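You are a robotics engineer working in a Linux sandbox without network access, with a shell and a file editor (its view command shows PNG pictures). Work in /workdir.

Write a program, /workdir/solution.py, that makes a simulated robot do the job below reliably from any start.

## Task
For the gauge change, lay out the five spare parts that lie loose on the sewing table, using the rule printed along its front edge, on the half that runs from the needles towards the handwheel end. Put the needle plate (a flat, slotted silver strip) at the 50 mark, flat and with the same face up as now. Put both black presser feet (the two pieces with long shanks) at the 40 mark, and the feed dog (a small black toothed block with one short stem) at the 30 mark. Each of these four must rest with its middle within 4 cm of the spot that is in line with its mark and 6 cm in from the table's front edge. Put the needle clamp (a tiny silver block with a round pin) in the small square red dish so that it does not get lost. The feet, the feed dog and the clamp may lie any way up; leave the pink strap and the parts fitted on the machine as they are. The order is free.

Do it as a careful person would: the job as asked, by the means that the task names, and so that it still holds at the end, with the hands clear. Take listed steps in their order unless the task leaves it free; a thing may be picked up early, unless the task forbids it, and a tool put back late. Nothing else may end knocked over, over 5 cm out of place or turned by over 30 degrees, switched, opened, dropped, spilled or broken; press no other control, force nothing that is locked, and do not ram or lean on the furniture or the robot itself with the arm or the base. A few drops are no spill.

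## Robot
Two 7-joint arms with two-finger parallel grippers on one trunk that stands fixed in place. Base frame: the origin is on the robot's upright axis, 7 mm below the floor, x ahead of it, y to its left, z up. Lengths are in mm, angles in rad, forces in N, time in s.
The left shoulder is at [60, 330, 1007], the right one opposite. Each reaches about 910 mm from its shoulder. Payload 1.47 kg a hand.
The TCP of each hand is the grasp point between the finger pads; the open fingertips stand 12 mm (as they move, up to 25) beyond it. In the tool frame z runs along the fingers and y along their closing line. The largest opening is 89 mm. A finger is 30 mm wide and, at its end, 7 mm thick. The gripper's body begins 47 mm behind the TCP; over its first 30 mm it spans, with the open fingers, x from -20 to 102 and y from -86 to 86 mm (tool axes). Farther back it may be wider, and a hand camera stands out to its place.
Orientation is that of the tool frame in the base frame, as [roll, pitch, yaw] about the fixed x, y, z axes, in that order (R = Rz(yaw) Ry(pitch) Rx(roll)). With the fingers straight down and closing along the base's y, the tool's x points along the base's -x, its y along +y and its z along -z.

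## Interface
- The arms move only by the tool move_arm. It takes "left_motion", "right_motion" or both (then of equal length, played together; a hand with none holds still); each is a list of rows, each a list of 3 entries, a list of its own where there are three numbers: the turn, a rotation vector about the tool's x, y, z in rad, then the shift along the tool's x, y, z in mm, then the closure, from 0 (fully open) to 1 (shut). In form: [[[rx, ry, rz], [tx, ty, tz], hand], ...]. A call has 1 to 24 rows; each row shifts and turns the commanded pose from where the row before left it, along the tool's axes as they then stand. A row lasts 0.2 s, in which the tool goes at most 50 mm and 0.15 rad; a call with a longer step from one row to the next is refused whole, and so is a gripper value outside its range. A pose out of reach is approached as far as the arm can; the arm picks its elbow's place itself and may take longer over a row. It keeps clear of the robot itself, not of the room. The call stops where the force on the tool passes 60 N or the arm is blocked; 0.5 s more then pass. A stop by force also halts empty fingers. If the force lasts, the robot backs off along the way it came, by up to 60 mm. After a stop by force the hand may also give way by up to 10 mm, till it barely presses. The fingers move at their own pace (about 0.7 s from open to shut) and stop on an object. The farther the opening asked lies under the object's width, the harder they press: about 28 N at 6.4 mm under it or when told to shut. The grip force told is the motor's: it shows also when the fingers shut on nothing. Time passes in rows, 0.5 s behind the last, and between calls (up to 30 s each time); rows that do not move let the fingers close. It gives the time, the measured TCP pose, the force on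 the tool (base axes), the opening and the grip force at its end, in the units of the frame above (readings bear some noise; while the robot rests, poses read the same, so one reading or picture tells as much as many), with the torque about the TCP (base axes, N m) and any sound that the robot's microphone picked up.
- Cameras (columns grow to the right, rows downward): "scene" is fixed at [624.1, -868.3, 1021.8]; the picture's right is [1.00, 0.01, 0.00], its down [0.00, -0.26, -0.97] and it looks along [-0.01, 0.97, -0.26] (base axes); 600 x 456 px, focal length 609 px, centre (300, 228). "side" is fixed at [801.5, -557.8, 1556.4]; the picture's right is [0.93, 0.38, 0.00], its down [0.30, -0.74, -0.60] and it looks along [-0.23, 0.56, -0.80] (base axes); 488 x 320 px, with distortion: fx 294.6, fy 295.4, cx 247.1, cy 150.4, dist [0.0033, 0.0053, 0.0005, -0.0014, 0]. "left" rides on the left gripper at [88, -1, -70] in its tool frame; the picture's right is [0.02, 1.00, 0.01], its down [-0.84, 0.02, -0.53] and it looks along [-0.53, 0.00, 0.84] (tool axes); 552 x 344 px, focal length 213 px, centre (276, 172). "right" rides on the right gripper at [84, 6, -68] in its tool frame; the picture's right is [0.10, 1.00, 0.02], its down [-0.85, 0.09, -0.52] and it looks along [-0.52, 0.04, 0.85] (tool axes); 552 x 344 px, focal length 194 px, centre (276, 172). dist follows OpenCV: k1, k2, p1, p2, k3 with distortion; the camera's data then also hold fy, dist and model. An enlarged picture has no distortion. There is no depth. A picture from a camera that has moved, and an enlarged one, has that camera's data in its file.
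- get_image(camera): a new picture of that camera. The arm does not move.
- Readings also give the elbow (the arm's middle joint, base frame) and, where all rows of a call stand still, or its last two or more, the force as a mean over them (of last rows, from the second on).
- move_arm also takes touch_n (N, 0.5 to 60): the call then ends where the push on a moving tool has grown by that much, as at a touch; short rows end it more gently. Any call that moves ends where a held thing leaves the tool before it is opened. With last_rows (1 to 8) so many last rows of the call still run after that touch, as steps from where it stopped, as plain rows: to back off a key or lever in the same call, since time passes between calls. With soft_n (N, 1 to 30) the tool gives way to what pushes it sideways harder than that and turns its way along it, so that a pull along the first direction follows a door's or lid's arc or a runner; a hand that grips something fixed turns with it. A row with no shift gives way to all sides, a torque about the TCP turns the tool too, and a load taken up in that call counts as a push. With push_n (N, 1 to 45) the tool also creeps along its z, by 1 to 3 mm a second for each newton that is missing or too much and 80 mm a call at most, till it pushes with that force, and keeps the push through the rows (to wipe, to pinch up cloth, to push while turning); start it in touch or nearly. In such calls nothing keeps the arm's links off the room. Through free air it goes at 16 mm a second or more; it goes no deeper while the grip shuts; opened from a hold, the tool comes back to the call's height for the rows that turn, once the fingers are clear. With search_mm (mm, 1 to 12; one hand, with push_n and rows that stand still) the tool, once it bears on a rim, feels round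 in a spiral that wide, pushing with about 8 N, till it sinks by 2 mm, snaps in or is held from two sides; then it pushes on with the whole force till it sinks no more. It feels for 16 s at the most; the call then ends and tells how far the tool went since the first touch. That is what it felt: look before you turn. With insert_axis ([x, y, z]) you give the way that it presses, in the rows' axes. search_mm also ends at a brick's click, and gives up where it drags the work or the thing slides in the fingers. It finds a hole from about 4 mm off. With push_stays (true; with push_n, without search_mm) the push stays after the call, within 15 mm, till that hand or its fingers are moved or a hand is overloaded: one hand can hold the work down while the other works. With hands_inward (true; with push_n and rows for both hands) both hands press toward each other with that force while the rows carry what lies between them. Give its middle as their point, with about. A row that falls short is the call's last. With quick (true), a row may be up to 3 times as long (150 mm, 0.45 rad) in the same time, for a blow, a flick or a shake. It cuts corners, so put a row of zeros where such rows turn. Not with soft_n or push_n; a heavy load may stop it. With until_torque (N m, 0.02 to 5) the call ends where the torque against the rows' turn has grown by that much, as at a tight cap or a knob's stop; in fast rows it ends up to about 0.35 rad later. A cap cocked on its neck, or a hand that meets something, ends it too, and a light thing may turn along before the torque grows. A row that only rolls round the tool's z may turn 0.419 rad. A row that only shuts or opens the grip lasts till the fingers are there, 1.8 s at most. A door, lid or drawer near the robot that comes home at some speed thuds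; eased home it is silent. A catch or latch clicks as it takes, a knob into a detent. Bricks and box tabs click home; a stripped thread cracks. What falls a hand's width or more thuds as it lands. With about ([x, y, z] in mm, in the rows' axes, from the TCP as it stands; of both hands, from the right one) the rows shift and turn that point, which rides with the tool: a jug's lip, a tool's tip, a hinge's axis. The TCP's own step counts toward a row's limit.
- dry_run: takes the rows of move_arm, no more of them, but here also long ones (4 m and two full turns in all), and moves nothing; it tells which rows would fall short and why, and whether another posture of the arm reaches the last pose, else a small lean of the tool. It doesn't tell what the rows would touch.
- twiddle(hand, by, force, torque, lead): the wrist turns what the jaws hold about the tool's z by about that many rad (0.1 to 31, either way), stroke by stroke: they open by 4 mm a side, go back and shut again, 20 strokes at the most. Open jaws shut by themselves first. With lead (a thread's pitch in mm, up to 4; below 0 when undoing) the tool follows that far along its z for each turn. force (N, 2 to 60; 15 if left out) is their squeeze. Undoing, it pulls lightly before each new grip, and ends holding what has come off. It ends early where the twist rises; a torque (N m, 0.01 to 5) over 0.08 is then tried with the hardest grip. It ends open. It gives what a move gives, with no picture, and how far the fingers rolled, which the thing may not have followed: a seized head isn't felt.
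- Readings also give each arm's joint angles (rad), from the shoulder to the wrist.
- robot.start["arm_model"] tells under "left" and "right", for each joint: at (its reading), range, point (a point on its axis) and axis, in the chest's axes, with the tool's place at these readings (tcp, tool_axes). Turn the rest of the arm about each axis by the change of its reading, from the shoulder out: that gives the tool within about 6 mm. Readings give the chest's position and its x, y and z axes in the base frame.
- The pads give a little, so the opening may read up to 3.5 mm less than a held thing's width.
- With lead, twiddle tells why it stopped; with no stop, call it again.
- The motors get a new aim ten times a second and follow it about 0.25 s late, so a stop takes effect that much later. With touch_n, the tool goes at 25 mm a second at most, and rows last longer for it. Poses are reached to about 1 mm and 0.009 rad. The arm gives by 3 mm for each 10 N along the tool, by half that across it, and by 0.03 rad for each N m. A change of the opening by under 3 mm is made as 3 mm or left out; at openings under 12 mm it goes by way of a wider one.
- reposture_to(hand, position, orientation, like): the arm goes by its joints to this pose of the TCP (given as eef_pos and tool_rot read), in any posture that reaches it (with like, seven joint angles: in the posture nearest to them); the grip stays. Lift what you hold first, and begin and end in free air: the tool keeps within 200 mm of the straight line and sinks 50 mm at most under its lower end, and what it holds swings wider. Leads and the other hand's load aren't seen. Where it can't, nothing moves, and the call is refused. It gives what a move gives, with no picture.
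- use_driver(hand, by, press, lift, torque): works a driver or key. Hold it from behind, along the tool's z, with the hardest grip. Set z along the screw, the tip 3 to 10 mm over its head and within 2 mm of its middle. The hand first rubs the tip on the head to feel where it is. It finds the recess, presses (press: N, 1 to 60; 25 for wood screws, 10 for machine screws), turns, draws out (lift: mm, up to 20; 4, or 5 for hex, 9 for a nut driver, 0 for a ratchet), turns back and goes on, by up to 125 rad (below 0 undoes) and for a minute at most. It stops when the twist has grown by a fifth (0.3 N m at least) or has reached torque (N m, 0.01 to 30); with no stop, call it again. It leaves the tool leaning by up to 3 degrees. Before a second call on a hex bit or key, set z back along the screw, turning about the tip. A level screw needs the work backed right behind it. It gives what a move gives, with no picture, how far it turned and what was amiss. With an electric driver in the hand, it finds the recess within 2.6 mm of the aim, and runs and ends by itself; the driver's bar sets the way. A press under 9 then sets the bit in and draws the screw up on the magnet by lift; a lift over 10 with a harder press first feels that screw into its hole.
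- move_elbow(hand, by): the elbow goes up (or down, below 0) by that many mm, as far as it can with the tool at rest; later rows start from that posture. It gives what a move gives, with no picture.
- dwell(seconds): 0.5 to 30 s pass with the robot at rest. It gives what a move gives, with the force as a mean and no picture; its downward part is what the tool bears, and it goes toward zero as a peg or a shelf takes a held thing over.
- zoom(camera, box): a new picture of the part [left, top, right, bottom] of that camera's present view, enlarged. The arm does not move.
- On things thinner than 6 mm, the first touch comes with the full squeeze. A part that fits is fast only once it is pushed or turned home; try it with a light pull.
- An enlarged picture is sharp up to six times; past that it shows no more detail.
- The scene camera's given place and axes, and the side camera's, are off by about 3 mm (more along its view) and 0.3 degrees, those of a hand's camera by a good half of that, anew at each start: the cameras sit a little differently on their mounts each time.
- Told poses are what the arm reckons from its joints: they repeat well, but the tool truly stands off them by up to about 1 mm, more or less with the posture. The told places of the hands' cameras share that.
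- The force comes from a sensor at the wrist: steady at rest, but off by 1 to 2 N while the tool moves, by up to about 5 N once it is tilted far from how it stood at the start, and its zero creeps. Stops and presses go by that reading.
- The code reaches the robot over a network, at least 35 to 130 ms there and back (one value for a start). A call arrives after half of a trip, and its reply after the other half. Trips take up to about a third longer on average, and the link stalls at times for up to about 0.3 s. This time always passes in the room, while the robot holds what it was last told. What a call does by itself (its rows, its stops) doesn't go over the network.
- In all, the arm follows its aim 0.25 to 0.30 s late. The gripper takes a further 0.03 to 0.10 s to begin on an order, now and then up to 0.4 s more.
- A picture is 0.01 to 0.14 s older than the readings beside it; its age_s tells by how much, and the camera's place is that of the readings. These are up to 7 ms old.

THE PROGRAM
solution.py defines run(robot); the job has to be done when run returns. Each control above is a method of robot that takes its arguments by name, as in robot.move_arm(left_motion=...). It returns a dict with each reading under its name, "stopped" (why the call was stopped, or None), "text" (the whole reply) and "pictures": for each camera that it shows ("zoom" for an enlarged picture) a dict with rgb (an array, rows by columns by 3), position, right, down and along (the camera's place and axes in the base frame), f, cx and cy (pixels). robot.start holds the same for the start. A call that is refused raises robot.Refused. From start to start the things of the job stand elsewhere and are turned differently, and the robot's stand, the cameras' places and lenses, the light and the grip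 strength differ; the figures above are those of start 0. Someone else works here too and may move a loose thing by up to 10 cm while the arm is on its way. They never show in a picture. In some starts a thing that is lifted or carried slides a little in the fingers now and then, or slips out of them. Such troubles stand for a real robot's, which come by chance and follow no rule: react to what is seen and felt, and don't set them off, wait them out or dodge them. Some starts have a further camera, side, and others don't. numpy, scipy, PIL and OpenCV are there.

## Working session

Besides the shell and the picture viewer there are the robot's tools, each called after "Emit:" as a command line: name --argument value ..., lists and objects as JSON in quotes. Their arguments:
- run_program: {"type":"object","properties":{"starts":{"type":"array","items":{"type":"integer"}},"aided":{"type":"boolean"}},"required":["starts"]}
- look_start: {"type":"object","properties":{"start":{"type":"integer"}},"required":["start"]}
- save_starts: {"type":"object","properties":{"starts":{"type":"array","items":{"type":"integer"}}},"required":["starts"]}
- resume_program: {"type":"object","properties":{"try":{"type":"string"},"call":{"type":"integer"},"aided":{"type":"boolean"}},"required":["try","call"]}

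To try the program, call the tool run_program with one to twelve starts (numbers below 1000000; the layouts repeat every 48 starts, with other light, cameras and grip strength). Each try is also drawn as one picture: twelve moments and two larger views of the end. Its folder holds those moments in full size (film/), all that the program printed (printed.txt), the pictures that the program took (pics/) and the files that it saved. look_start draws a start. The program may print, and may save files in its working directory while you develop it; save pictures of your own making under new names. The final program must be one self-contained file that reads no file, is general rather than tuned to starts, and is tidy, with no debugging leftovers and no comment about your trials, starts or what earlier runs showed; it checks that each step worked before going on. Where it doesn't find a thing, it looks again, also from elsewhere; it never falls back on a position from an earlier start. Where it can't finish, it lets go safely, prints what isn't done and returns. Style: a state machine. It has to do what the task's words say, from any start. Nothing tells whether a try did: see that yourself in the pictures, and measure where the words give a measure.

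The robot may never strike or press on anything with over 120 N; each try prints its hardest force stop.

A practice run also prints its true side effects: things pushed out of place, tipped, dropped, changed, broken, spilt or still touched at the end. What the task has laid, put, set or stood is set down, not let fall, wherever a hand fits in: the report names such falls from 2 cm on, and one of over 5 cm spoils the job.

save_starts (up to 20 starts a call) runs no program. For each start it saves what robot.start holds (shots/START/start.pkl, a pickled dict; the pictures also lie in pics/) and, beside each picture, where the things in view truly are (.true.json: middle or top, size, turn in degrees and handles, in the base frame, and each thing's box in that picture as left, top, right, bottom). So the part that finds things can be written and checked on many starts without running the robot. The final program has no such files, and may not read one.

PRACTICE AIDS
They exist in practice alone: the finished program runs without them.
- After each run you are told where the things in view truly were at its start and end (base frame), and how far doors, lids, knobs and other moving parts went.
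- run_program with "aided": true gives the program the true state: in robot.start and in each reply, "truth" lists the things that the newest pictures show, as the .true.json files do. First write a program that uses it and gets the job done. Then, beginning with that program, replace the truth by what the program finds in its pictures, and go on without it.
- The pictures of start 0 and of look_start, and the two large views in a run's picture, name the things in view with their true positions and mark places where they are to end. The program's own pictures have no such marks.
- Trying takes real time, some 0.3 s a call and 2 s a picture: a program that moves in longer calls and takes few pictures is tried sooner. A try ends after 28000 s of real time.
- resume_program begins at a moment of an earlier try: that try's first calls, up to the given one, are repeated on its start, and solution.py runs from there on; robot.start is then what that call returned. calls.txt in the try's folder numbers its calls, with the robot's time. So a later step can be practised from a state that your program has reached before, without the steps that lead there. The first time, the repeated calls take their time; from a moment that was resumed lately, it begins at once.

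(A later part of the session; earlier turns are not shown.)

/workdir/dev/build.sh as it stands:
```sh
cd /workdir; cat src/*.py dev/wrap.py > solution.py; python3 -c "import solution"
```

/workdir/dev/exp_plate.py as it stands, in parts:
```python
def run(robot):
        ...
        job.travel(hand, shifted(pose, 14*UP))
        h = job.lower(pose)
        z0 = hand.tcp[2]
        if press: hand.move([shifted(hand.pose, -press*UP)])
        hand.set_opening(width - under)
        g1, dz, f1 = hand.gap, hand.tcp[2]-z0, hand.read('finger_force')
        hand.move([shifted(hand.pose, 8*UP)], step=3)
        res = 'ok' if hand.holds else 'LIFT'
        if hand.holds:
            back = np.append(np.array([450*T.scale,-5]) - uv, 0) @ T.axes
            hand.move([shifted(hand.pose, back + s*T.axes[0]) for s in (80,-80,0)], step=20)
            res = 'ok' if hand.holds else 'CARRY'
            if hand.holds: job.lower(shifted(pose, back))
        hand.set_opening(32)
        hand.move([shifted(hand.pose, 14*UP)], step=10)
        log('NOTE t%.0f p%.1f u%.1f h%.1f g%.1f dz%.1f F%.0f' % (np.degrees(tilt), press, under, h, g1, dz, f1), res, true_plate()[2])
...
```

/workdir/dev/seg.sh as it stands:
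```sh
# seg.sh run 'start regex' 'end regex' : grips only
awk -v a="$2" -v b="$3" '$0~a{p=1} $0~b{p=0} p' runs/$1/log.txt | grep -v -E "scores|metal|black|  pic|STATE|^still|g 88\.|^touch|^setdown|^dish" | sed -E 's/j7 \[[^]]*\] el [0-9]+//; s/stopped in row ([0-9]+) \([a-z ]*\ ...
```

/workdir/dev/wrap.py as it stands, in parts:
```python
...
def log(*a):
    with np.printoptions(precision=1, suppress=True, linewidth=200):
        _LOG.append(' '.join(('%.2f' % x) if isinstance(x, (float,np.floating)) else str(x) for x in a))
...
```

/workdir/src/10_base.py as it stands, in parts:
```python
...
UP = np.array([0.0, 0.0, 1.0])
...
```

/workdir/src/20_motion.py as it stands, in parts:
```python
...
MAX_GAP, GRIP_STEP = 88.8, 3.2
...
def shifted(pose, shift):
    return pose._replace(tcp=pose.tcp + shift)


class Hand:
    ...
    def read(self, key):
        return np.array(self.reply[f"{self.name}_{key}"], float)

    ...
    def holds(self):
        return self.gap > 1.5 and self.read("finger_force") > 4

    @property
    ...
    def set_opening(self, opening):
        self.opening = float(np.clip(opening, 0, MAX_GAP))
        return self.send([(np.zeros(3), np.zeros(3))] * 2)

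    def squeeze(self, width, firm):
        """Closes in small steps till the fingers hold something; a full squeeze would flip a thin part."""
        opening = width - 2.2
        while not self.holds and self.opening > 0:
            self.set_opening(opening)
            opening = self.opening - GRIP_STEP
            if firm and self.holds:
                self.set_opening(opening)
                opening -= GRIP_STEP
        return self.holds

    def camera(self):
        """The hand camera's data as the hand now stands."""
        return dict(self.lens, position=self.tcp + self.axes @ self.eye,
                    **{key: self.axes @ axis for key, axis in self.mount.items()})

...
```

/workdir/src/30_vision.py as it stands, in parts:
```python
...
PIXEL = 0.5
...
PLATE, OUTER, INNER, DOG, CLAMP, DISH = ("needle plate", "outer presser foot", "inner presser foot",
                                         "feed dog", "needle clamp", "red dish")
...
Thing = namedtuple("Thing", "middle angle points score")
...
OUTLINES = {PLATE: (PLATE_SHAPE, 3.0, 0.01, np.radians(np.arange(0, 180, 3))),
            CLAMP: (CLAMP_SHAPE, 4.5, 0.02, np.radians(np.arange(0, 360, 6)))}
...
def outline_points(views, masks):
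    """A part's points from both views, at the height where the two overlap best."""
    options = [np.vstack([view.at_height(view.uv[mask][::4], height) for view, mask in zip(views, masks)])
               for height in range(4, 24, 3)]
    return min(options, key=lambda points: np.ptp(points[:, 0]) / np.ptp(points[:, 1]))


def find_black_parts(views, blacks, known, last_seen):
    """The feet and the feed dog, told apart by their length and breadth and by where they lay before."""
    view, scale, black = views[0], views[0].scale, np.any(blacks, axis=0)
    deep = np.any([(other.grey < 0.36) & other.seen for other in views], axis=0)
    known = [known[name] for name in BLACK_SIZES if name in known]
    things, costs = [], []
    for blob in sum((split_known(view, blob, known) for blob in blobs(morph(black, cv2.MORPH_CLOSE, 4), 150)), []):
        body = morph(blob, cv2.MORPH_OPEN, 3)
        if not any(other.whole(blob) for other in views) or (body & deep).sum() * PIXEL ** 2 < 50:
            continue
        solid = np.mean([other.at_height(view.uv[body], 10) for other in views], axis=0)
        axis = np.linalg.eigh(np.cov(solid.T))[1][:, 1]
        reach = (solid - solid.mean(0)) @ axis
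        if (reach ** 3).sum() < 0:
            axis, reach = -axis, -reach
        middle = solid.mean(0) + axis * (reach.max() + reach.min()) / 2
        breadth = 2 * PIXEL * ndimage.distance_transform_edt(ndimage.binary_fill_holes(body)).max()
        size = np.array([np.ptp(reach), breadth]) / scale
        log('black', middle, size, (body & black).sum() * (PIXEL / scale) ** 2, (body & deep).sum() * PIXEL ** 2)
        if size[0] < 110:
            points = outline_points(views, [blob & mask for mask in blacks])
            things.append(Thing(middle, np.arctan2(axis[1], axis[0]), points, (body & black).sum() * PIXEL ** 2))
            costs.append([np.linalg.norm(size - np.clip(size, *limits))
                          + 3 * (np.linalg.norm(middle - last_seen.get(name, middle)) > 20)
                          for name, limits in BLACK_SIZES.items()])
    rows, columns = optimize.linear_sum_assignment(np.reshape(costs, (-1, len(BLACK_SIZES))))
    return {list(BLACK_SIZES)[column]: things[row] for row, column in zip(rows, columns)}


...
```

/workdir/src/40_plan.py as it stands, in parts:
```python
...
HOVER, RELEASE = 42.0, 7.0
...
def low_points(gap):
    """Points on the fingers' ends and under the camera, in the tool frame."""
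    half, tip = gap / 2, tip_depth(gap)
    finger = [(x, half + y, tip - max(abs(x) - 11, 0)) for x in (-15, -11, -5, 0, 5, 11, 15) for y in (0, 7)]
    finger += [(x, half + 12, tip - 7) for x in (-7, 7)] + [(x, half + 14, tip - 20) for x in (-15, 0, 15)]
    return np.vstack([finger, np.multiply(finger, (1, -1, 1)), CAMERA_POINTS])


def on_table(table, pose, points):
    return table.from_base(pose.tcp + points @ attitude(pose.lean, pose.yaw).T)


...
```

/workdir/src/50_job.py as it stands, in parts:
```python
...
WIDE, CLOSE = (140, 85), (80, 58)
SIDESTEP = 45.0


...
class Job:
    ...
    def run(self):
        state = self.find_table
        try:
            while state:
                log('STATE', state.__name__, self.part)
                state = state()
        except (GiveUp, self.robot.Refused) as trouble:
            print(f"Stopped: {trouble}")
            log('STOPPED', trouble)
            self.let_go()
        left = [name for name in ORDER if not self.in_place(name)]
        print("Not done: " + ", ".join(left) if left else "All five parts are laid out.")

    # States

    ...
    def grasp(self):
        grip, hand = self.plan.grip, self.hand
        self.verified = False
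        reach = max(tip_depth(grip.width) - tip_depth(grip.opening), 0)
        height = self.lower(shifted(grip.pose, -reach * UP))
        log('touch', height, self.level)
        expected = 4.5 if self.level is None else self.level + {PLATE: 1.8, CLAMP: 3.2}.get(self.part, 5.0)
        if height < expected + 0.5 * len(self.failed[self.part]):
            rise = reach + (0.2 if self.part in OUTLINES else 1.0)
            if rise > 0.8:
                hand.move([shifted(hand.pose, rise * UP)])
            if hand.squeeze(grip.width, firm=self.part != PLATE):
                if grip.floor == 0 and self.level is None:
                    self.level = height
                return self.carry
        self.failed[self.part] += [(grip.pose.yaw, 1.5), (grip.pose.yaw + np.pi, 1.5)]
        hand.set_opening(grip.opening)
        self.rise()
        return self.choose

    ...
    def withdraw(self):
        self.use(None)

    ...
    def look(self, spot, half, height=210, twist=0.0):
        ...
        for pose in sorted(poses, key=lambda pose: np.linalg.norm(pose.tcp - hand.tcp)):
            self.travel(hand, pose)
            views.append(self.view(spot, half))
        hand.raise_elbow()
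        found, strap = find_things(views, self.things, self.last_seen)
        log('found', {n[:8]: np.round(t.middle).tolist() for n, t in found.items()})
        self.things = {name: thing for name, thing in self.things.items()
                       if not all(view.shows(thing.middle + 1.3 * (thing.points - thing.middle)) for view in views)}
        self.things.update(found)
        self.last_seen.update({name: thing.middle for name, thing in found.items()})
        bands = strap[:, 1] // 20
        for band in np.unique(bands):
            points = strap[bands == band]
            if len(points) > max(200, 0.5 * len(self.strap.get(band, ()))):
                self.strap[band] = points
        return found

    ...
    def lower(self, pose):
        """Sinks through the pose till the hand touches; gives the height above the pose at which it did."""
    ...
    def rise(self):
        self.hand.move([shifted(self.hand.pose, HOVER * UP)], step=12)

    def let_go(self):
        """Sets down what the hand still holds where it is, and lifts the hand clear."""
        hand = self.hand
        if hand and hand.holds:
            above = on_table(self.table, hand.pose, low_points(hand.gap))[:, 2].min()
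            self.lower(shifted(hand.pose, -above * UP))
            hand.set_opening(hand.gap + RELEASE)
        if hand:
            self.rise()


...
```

```bash
cd /workdir && sh dev/seg.sh 013_start9 'STATE inspect outer' 'STATE inspect needle clamp'
```

```text
found {'feed dog': [77.0, 13.0], 'outer pr': [137.0, 28.0]}
plan left cost 1.12 1.12 turn 90.00 yaw 1.80 -18.20 lean [16.   0.5] [15.2 -5. ] w 35.23 47.23 to [342.2 -12. ] lift 25.75
   #52 122s l 24  [717.9, 100.4, 773.2] F [-0.4, 0.0, 0.6] g 46.80 0.00  
   #53 124s l 2  [718.4, 100.8, 773.2] F [-0.6, 0.1, 0.5] g 46.80 0.10  
   #55 127s l 21  [718.5, 100.4, 729.6] F [-0.5, 0.0, 0.7] g 46.80 0.00  T15
   #56 128s l 3  [718.6, 100.3, 731.6] F [-0.6, 0.2, 0.3] g 46.80 0.20  
   #57 129s l 2  [718.6, 100.4, 731.6] F [-0.4, 0.5, 0.6] g 32.80 0.40  
   #58 130s l 2  [718.5, 100.2, 731.7] F [-0.5, 0.0, 0.4] g 30.00 0.30  
   #59 132s l 2  [718.5, 100.2, 731.7] F [-0.3, 0.3, 0.4] g 30.00 19.90  
   #60 133s l 2  [718.5, 100.2, 731.7] F [-0.5, 0.3, 0.5] g 30.00 20.20  
     TRUE outer presser foot [136.  39.   6.] -> [137.  62.  17.] yaw -75.00 tilt 76
     TRUE inner presser foot [138.  19.  13.] -> [140.  15.   6.] yaw -78.00 tilt 101
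   #61 136s l 14  [742.2, 101.4, 743.1] F [-0.4, 0.4, 0.3] g 30.00 19.60  
     TRUE outer presser foot [137.  62.  17.] -> [344.  -2.  12.] yaw -95.00 tilt 76
   #62 140s l 18  [695.2, -103.1, 738.1] F [-0.4, 0.5, 0.2] g 30.00 19.60  
     TRUE outer presser foot [344.  -2.  12.] -> [344.  -2.   6.] yaw -95.00 tilt 76
   #63 142s l 14  [695.7, -103.0, 731.8] F [-0.5, 0.0, 0.6] g 30.00 19.60  T6
   #64 143s l 2  [695.7, -103.0, 731.8] F [-0.1, 0.2, 0.3] g 37.20 0.10  
   #65 145s l 6  [696.0, -103.1, 773.8] F [-0.5, 0.4, 0.5] g 37.20 0.00  
found {'feed dog': [76.0, 13.0], 'inner pr': [140.0, 14.0]}
found {'outer pr': [341.0, -11.0]}
found {'outer pr': [341.0, -11.0]}
plan right cost 0.00 0.00 turn 90.00 yaw 350.36 350.36 lean [ 0. -0.] [0. 0.] w 35.74 47.74 to [386.2  -6. ] lift 8.00
   #80 177s r 23  [706.2, -104.4, 770.2] F [-0.2, 0.6, 0.1] g 47.20 0.10  
   #82 181s r 21  [705.8, -104.4, 725.9] F [0.1, 0.6, 0.4] g 47.20 0.10  T16
   #83 182s r 3  [705.7, -104.4, 727.6] F [0.2, 0.6, 0.0] g 47.20 0.10  
   #84 184s r 2  [705.7, -104.4, 727.6] F [-0.1, 0.6, 0.1] g 33.20 0.10  
   #85 184s r 2  [705.7, -104.4, 727.6] F [0.2, 0.3, 0.2] g 30.80 0.60  
   #86 186s r 2  [705.7, -104.4, 727.7] F [0.0, 0.8, 0.3] g 30.00 18.00  
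   #87 187s r 2  [705.7, -104.4, 727.7] F [-0.1, 0.6, 0.1] g 30.00 18.10  
     TRUE outer presser foot [340.  -1.   6.] -> [339.  -2.  14.] yaw -87.00 tilt 76
   #88 188s r 6  [705.8, -103.9, 736.0] F [0.1, 0.5, -0.2] g 30.00 18.20  
     TRUE outer presser foot [339.  -2.  14.] -> [385.   4.  15.] yaw -87.00 tilt 76
   #89 190s r 7  [715.7, -148.5, 736.9] F [0.1, 0.3, 0.1] g 30.00 17.70  
     TRUE outer presser foot [385.   4.  15.] -> [385.   3.   6.] yaw -87.00 tilt 76
   #90 193s r 14  [714.2, -147.8, 728.0] F [-0.1, 0.7, 0.5] g 30.00 18.10  T8
   #91 194s r 2  [714.2, -147.8, 727.9] F [-0.2, 0.3, 0.2] g 36.80 0.00  
   #92 196s r 6  [714.3, -147.6, 770.0] F [0.0, 0.3, -0.2] g 36.80 0.10  
found {'outer pr': [383.0, -7.0]}
found {'inner pr': [140.0, 15.0]}
plan right cost 1.40 1.40 turn 90.00 yaw 372.96 292.96 lean [19.5  4.5] [  7.8 -18.4] w 16.19 28.19 to [342.2   0. ] lift 8.00
   #101 218s r 24  [704.7, 96.2, 774.9] F [-0.1, 0.6, -0.2] g 28.80 0.00  
   #102 219s r 3  [707.5, 94.7, 773.6] F [0.1, 0.4, 0.3] g 28.80 0.10  
   #104 223s r 21  [708.6, 94.7, 731.1] F [0.2, 0.4, 0.6] g 28.80 0.10  T17
   #105 224s r 3  [708.4, 94.4, 732.1] F [0.1, 0.4, 0.2] g 28.80 0.00  
   #106 225s r 2  [708.4, 94.4, 732.1] F [0.1, 0.4, 0.3] g 13.60 0.10  
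   #107 226s r 2  [707.6, 94.4, 732.0] F [-0.1, 0.5, -0.1] g 11.60 1.80  
   #108 232s r 2  [708.1, 94.3, 732.0] F [0.0, 0.4, 0.3] g 11.60 7.70  
   #109 238s r 2  [708.1, 94.3, 732.0] F [0.0, 0.5, 0.1] g 11.60 8.70  
     TRUE inner presser foot [141.  15.   6.] -> [140.  15.  14.] yaw -79.00 tilt 100
   #110 240s r 6  [708.3, 95.1, 740.0] F [0.0, 0.3, 0.2] g 11.60 8.50  
     TRUE inner presser foot [140.  15.  14.] -> [342.  -1.  12.] yaw -159.00 tilt 101
   #111 244s r 17  [714.6, -98.5, 737.7] F [-0.2, 0.5, -0.1] g 11.60 8.40  
     TRUE inner presser foot [342.  -1.  12.] -> [342.  -1.   6.] yaw -159.00 tilt 101
   #112 246s r 14  [714.7, -98.8, 731.8] F [-0.1, 0.6, 0.1] g 11.60 8.10  T7
   #113 247s r 2  [714.7, -98.8, 731.9] F [0.0, 0.3, 0.3] g 18.00 0.10  
   #114 249s r 6  [714.4, -98.5, 773.9] F [0.1, 0.4, 0.3] g 18.00 0.00  
found {'outer pr': [384.0, -7.0], 'inner pr': [341.0, -0.0]}
found {'feed dog': [72.0, 12.0], 'needle c': [42.0, 40.0]}
plan left cost 0.28 0.28 turn 90.00 yaw 14.60 -5.40 lean [3.9 1. ] [ 4.  -0.4] w 25.90 37.90 to [262.1 -12. ] lift 8.00
   #124 273s l 24  [701.1, 162.5, 772.4] F [-1.2, 0.2, -0.1] g 37.60 0.00  
   #125 274s l 2  [701.2, 162.7, 772.2] F [-1.2, 0.6, 0.3] g 37.60 0.00  
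   #127 278s l 21  [700.7, 163.1, 728.8] F [-1.0, 0.6, 0.9] g 37.60 0.10  T15
   #128 279s l 3  [700.4, 162.8, 730.8] F [-1.0, 0.6, 0.1] g 37.60 0.10  
   #129 280s l 2  [700.5, 162.9, 730.7] F [-0.9, 0.4, 0.3] g 23.60 0.00  
   #130 281s l 2  [700.9, 162.4, 732.5] F [-1.0, 0.4, 3.1] g 21.20 1.40  
     TRUE e eighths feed dog [70. 13.  3.] -> [66. 13.  2.] yaw -78.00 tilt 79
   #131 283s l 2  [702.0, 162.3, 734.0] F [-1.4, 0.5, 5.8] g 18.00 0.10  
   #132 284s l 2  [702.0, 162.3, 734.4] F [-1.5, 0.3, 6.6] g 14.00 0.00  
   #133 285s l 2  [701.8, 162.1, 734.8] F [-1.6, 0.4, 6.9] g 11.20 0.00  
   #134 287s l 2  [701.4, 162.8, 735.1] F [-0.2, 0.3, 4.5] g 8.00 0.40  
   #135 288s l 2  [701.8, 162.3, 735.7] F [-2.8, 1.6, 9.1] g 5.60 4.10  
   #136 294s l 2  [702.2, 162.1, 735.8] F [-1.9, 1.0, 8.6] g 5.60 4.70  
     TRUE e eighths feed dog [65. 13.  3.] -> [64. 10.  3.] yaw -83.00 tilt 81
   #137 296s l 7  [699.7, 162.6, 735.8] F [-1.6, 1.0, 5.8] g 5.60 4.00  
     TRUE e eighths feed dog [64. 10.  3.] -> [64.  9. 40.] yaw -84.00 tilt 80
   #138 298s l 6  [698.3, 163.0, 773.8] F [-0.9, 0.4, -0.1] g 5.60 4.40  
     TRUE e eighths feed dog [64.  9. 40.] -> [61. -1.  2.] yaw -47.00 tilt 80
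found {'feed dog': [64.0, -1.0], 'needle c': [42.0, 39.0]}
plan left cost 0.28 0.28 turn 90.00 yaw 48.54 -1.46 lean [2.6 3. ] [ 4.  -0.1] w 24.28 36.28 to [258.1 -12. ] lift 8.00
   #144 315s l 24  [689.5, 166.9, 771.3] F [-1.2, 0.3, 0.3] g 36.00 0.00  
   #146 319s l 21  [689.6, 167.0, 728.6] F [-1.2, 0.6, 1.0] g 36.00 0.10  T15
   #147 320s l 3  [689.5, 167.2, 730.5] F [-1.4, 0.5, 0.3] g 36.00 0.10  
   #148 321s l 2  [689.9, 167.2, 731.9] F [-1.4, 0.9, 2.8] g 22.00 0.40  
   #149 322s l 2  [690.5, 167.0, 733.1] F [-0.9, 0.8, 4.4] g 19.60 0.30  
   #150 323s l 2  [690.5, 166.3, 733.6] F [-0.9, 0.1, 6.0] g 15.60 0.10  
   #151 324s l 2  [690.6, 166.5, 733.6] F [-1.5, -0.1, 6.3] g 14.80 4.70  
   #152 326s l 2  [691.4, 165.9, 735.0] F [-1.0, -0.1, 1.2] g 9.20 0.10  LEFT1
   #153 327s l 2  [691.1, 166.1, 735.1] F [-1.2, 0.2, 1.2] g 7.20 1.20  
   #154 328s l 2  [692.0, 166.2, 735.6] F [-0.5, 0.8, 2.6] g 5.60 20.80  
   #155 329s l 2  [691.9, 166.2, 735.6] F [-0.5, 0.8, 2.9] g 5.60 20.70  
     TRUE e eighths feed dog [58. -2.  3.] -> [57. -5.  4.] yaw -43.00 tilt 81
   #156 331s l 7  [689.5, 167.1, 736.5] F [-1.3, 0.3, 0.1] g 5.60 21.10  
     TRUE e eighths feed dog [57. -5.  4.] -> [250.  -8.   3.] yaw -90.00 tilt 82
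   #157 335s l 16  [693.4, -22.5, 735.8] F [-1.2, 0.2, 0.1] g 5.20 20.60  
   #158 336s l 14  [693.3, -22.7, 735.8] F [-1.2, 0.7, 0.6] g 5.20 21.10  T5
   #159 337s l 2  [693.3, -22.7, 735.7] F [-1.1, 0.2, 0.3] g 12.00 0.10  
   #160 339s l 6  [693.3, -22.5, 777.8] F [-1.1, 0.3, 0.2] g 12.00 0.00  
found {'feed dog': [252.0, -10.0]}
```

```bash
cd /workdir && grep -n -E "TRUE.*plate" runs/013_start13/log.txt | head -1; awk '/STATE set_down inner/{p=1} p' runs/013_start13/log.txt | grep -E "black|found|pic|STATE (inspect|verify)" | cut -c1-170 | head -60
```

```text
60:     TRUE ghths needle plate [186. -44.   2.] -> [280. -24.   2.] yaw 176.00 tilt 0
  pic 33 look right [434.1   0. ] (80, 58) eye [477.7   2.  199.3]
  pic 34 look right [434.1   0. ] (80, 58) eye [387.4   1.2 199.4]
black [394.7 -12. ] [59.4 19.1] 1149.62 958.50
black [432.8  -0.7] [37.6 13.5] 462.49 450.00
found {'outer pr': [395.0, -12.0], 'inner pr': [433.0, -1.0]}
STATE inspect outer presser foot
  pic 35 look right [394.7 -12. ] (80, 58) eye [347.5 -11.9 198.7]
  pic 36 look right [394.7 -12. ] (80, 58) eye [438.6 -11.7 198.6]
black [395.4 -12.5] [62.  22.1] 1204.49 1053.25
black [432.8  -1.3] [37.  12.9] 446.24 428.75
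found {'outer pr': [395.0, -12.0], 'inner pr': [433.0, -1.0]}
STATE inspect feed dog
  pic 37 look left [83.2 12. ] (80, 58) eye [ 40.9  13.2 199.6]
  pic 38 look left [83.2 12. ] (80, 58) eye [130.   13.  199.5]
black [80.8 13.5] [44.5 24.9] 772.85 690.00
found {'feed dog': [81.0, 14.0], 'needle c': [45.0, 45.0]}
  pic 39 approach left [80.8 13.5] (45, 45) eye [ 99.1 -90.6 120.7]
  pic 40 look left [295.1 -12. ] (80, 58) eye [252.9 -12.2 200.3]
  pic 41 look left [295.1 -12. ] (80, 58) eye [342.1 -10.3 199.5]
black [296.3 -13. ] [44.4 24.7] 760.14 616.50
found {'feed dog': [296.0, -13.0]}
STATE inspect needle clamp
  pic 42 look left [-267.9   72.1] (210, 150) eye [-221.4   71.7  298.9]
  pic 43 look left [-267.9   72.1] (210, 150) eye [-311.    73.7  299. ]
black [-122.1  101.8] [43.3  3.9] 141.05 54.00
found {'inner pr': [-122.0, 102.0], 'red dish': [-161.0, 59.0]}
  pic 44 look left [-160.6   58.9] (85, 85) eye [-203.1   60.4  199.5]
  pic 45 look left [-160.6   58.9] (85, 85) eye [-114.3   60.3  200.7]
found {'red dish': [-161.0, 59.0]}
  pic 46 look left [45.3 45.4] (80, 58) eye [  2.2  26.5 199.3]
  pic 47 look left [45.3 45.4] (80, 58) eye [ 92.1  47.7 199.7]
found {'needle c': [46.0, 45.0]}
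  pic 48 approach left [45.8 45.3] (45, 45) eye [128.  -43.4  77.6]
  pic 49 aim_at_dish left [-160.5   59.3] (170, 170) eye [-78.1 -29.3  55.1]
  pic 50 look left [-160.5   59.3] (85, 85) eye [-114.    60.6  199.5]
  pic 51 look left [-160.5   59.3] (85, 85) eye [-203.6   60.8  200. ]
found {'red dish': [-161.0, 59.0], 'needle c': [-160.0, 60.0]}
STATE inspect inner presser foot
  pic 52 look left [-122.1  101.8] (85, 85) eye [-164.9  104.   199.5]
  pic 53 look left [-122.1  101.8] (85, 85) eye [-80.3  63.4 200.6]
found {'needle c': [-162.0, 59.0]}
  pic 54 look left [-122.1  101.8] (160, 110) eye [-80.8  62.9 219.9]
  pic 55 look left [-122.1  101.8] (160, 110) eye [-165.9  104.5  220.2]
found {'red dish': [-161.0, 59.0], 'needle c': [-162.0, 59.0]}
  pic 56 look left [-61.8  15.5] (160, 90) eye [-104.9   16.9  220.1]
  pic 57 look left [-61.8  15.5] (160, 90) eye [-15.2  17.4 219.8]
found {}
  pic 58 look left [154.6  15.5] (160, 90) eye [110.5  16.9 219.9]
  pic 59 look left [154.6  15.5] (160, 90) eye [201.7  17.  219.6]
black [290.8 -11.8] [44.4 26.1] 840.44 644.25
found {'feed dog': [291.0, -12.0]}
  pic 60 look right [412.1  10.3] (160, 90) eye [455.1  10.7 218.6]
  pic 61 look right [412.1  10.3] (160, 90) eye [365.9  10.6 218.4]
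black [396.9 -11.3] [59.4 19.7] 1092.40 944.75
black [434.9  -0.9] [33.7 12.6] 371.36 358.00
black [299.4 -13.7] [45.6 26.4] 878.58 659.50
found {'outer pr': [397.0, -11.0], 'inner pr': [435.0, -1.0], 'feed dog': [299.0, -14.0], 'needle p': [515.0, -0.0]}
  pic 62 look right [434.9  -0.9] (80, 58) eye [388.4   0.3 199.4]
  pic 63 look right [434.9  -0.9] (80, 58) eye [477.4  -0.7 198.8]
black [398.4 -11.8] [57.8 25.8] 1138.79 951.75
```

```bash
cd /workdir && grep -h "^black" runs/01[13]*/log.txt | tr -d '[]' | awk '{print $6, $4, $5, $7, $2, $3}' | sort -n | head -24
```

```text
141.05 43.3 3.9 54.00 -122.1 101.8
156.97 23. 7.3 135.50 -50.5 -33.7
194.78 78.6 4.2 75.50 -111.2 105.9
297.65 26.1 12.6 289.00 438.5 -0.6
323.32 28. 13.2 321.00 438. -0.4
371.36 33.7 12.6 358.00 434.9 -0.9
372.02 31.5 12.8 376.25 394.4 0.9
408.16 35. 12.8 413.75 395.3 0.
433.90 35.8 13.6 338.25 345.5 -12.9
437.41 38.8 12.3 348.00 347.8 -0.3
441.20 39.3 13. 343.00 347.8 -0.2
446.24 37. 12.9 428.75 432.8 -1.3
448.85 40.1 12.5 452.00 387.8 6.8
450.70 40.5 12.5 448.75 387.3 6.7
450.92 38. 13. 365.75 347.1 -13.1
454.90 39. 12.7 372.25 354.2 -0.3
455.04 40.4 12.5 384.50 357.8 5.7
461.93 40. 12.8 372.25 354.2 -0.5
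462.49 37.6 13.5 450.00 432.8 -0.7
466.10 39.7 13.3 494.75 404.6 0.3
466.51 38.8 13. 368.75 348.8 -0.7
467.67 41.4 13. 370.75 349.8 -0.6
468.91 37.5 13.4 363.75 341.2 -0.4
469.50 39.1 13.1 365.50 341.2 -0.3
```

```bash
cd /workdir && python3 - <<'E'
p='src/20_motion.py'; s=open(p).read()
s=s.replace('''        return self.gap > 1.5 and self.read("finger_force") > 4
''','''        return self.gap > 1.5 and self.read("finger_force") > 1.5
''')
a=s.index('    def squeeze'); b=s.index('    def camera(')
s=s[:a]+'''    def squeeze(self, width, firm):
        """Closes in small steps till the fingers hold something; shutting them at once would flip a thin part."""
        self.set_opening(width - 2.2)
        while self.read("finger_force") < 7 and self.opening > 0:
            self.set_opening(self.opening - GRIP_STEP)
        if firm and self.opening > 0:
            self.set_opening(0)
        return self.holds

'''+s[b:]
open(p,'w').write(s)
p='src/30_vision.py'; s=open(p).read()
s=s.replace('''        if size[0] < 110:
            points = outline_points(views, [blob & mask for mask in blacks])
            things.append(Thing(middle, np.arctan2(axis[1], axis[0]), points, (body & black).sum() * PIXEL ** 2))
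''','''        area = (body & black).sum() * PIXEL ** 2
        if size[0] < 110 and size[1] > 8 and area > 220 * scale ** 2:
            points = outline_points(views, [blob & mask for mask in blacks])
            things.append(Thing(middle, np.arctan2(axis[1], axis[0]), points, area))
''')
open(p,'w').write(s)
p='src/50_job.py'; s=open(p).read()
s=s.replace('''            rise = reach + (0.2 if self.part in OUTLINES else 1.0)
''','''            rise = reach + (1.0 if self.part in (OUTER, INNER) else 0.2)
''')
s=s.replace('''        self.things.update(found)
''','''        found = {name: thing for name, thing in found.items()
                 if np.linalg.norm(thing.middle - self.things.get(name, thing).middle) < FARTHEST_MOVE}
        self.things.update(found)
''')
s=s.replace("SIDESTEP = 45.0\n","SIDESTEP, FARTHEST_MOVE = 45.0, 130.0\n")
s=s.replace('''        if hand and hand.holds:
            above = on_table(self.table, hand.pose, low_points(hand.gap))[:, 2].min()
            self.lower(shifted(hand.pose, -above * UP))
            hand.set_opening(hand.gap + RELEASE)
        if hand:
            self.rise()
''','''        if hand.holds:
            above = on_table(self.table, hand.pose, low_points(hand.gap))[:, 2].min()
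            self.lower(shifted(hand.pose, -above * UP))
        hand.set_opening(hand.gap + RELEASE)
        self.rise()
''')
s=s.replace('''            log('STOPPED', trouble)
            self.let_go()
''','''            log('STOPPED', trouble)
            if self.hand:
                with contextlib.suppress(GiveUp, self.robot.Refused):
                    self.let_go()
                    self.withdraw()
''')
open(p,'w').write(s)
E
sh dev/build.sh; sh dev/seg.sh 013_start10 'STATE inspect needle clamp' 'STATE verify';  sh dev/seg.sh 013_start13 'STATE inspect feed' 'STATE inspect needle'
```

```text
found {'red dish': [-164.0, 44.0]}
found {'red dish': [-165.0, 44.0]}
found {'needle c': [38.0, 42.0]}
plan left cost 5.38 5.38 turn 20.00 yaw -7.43 12.57 lean [27.8 -3.6] [27.3  6.1] w 22.55 26.55 to [-164.9   44.4] lift 19.00
   #124 264s l 24  [698.6, 84.2, 784.5] F [-0.2, 0.1, 0.0] g 26.80 0.00  
   #125 266s l 5  [733.6, 86.5, 781.6] F [-0.2, 0.1, -0.1] g 26.80 0.00  
   #127 269s l 21  [733.9, 86.3, 741.4] F [0.1, 0.3, 0.5] g 26.80 0.10  T13
   #128 270s l 10  [733.7, 86.6, 741.4] F [-0.2, 0.1, 1.0] g 26.80 0.20  T4
     TRUE ghths needle clamp [39. 41.  3.] -> [36. 42.  3.] yaw -22.00 tilt 95
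   #129 272s l 2  [733.9, 87.1, 742.8] F [-0.8, 0.2, 2.5] g 20.00 0.00  LEFT2
   #130 273s l 2  [733.8, 87.5, 742.9] F [-0.1, 0.8, 0.8] g 17.30 0.30  
   #131 274s l 2  [733.6, 87.4, 742.8] F [0.0, 0.3, 0.0] g 14.00 0.10  
   #132 275s l 2  [733.7, 87.3, 742.9] F [-0.1, 0.2, 0.2] g 11.20 0.20  
   #133 276s l 2  [733.8, 87.3, 743.2] F [-0.1, 0.3, 1.5] g 8.50 20.00  
   #134 277s l 2  [733.8, 87.3, 743.2] F [0.3, 0.3, 2.0] g 8.50 20.20  
     TRUE ghths needle clamp [33. 45.  3.] -> [34. 45.  8.] yaw -8.00 tilt 93
   #135 279s l 6  [733.6, 86.4, 747.8] F [-0.2, 0.3, 0.0] g 8.50 20.50  
     TRUE ghths needle clamp [34. 45.  8.] -> [-171.   45.   19.] yaw 12.00 tilt 93
   #136 283s l 17  [745.4, 289.3, 758.6] F [-0.2, 0.3, 0.0] g 8.50 20.30  
aim [-1.6  2.5]
     TRUE ghths needle clamp [-171.   45.   19.] -> [-170.   46.    7.] yaw 12.00 tilt 93
   #138 285s l 15  [746.4, 288.7, 747.1] F [-0.1, 0.1, 0.5] g 8.50 20.00  T7
   #139 286s l 11  [745.5, 289.6, 746.8] F [-0.2, 0.2, 0.4] g 8.50 20.60  T3
   #140 287s l 2  [745.5, 289.6, 746.7] F [-0.1, 0.3, 0.1] g 29.50 0.10  
   #141 289s l 6  [745.1, 289.9, 789.1] F [-0.2, 0.2, 0.1] g 29.50 0.00  
found {'red dish': [-168.0, 45.0], 'needle c': [-175.0, 46.0]}
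found {'feed dog': [81.0, 14.0], 'needle c': [45.0, 45.0]}
plan left cost 0.56 0.56 turn 90.00 yaw 15.64 -14.36 lean [7.7 2.2] [ 7.8 -2. ] w 26.71 38.71 to [295.1 -12. ] lift 8.00
   #124 269s l 24  [688.6, 146.9, 857.1] F [0.1, -0.3, 0.3] g 38.90 0.00  
   #125 270s l 1  [688.6, 147.0, 856.9] F [0.1, -0.2, 0.2] g 38.90 0.00  
   #127 274s l 21  [687.5, 147.7, 814.2] F [0.3, -0.2, 1.1] g 38.90 0.00  T15
   #128 275s l 3  [687.4, 147.7, 816.3] F [0.1, -0.3, 0.7] g 38.90 0.20  
   #129 277s l 2  [687.5, 147.8, 816.4] F [0.0, -0.3, 0.5] g 25.60 2.70  LEFT2
   #130 278s l 2  [687.5, 147.8, 816.4] F [0.1, -0.3, 0.7] g 25.60 18.20  
   #131 279s l 2  [687.5, 147.8, 816.4] F [0.1, -0.3, 0.7] g 25.60 17.90  
     TRUE e eighths feed dog [80. 13.  5.] -> [80. 13. 11.] yaw -79.00 tilt 80
   #132 281s l 6  [687.6, 147.9, 823.0] F [0.0, -0.2, 0.2] g 25.60 17.60  
     TRUE e eighths feed dog [80. 13. 11.] -> [294. -12.  10.] yaw -107.00 tilt 80
   #133 285s l 18  [683.3, -63.2, 822.2] F [-0.3, -0.2, -0.1] g 25.60 16.90  
     TRUE e eighths feed dog [294. -12.  10.] -> [295. -10.   5.] yaw -108.00 tilt 80
   #134 288s l 14  [684.8, -62.9, 816.4] F [0.0, -0.1, 0.8] g 25.60 18.00  T8
   #135 289s l 10  [682.7, -62.9, 816.4] F [0.7, 0.2, 1.1] g 25.60 17.50  T3
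   #136 290s l 2  [682.7, -62.9, 816.4] F [0.6, 0.0, 0.5] g 32.40 0.10  
   #137 292s l 6  [683.1, -63.1, 858.3] F [0.1, -0.2, 0.1] g 32.40 0.00  
found {'feed dog': [296.0, -13.0]}
```

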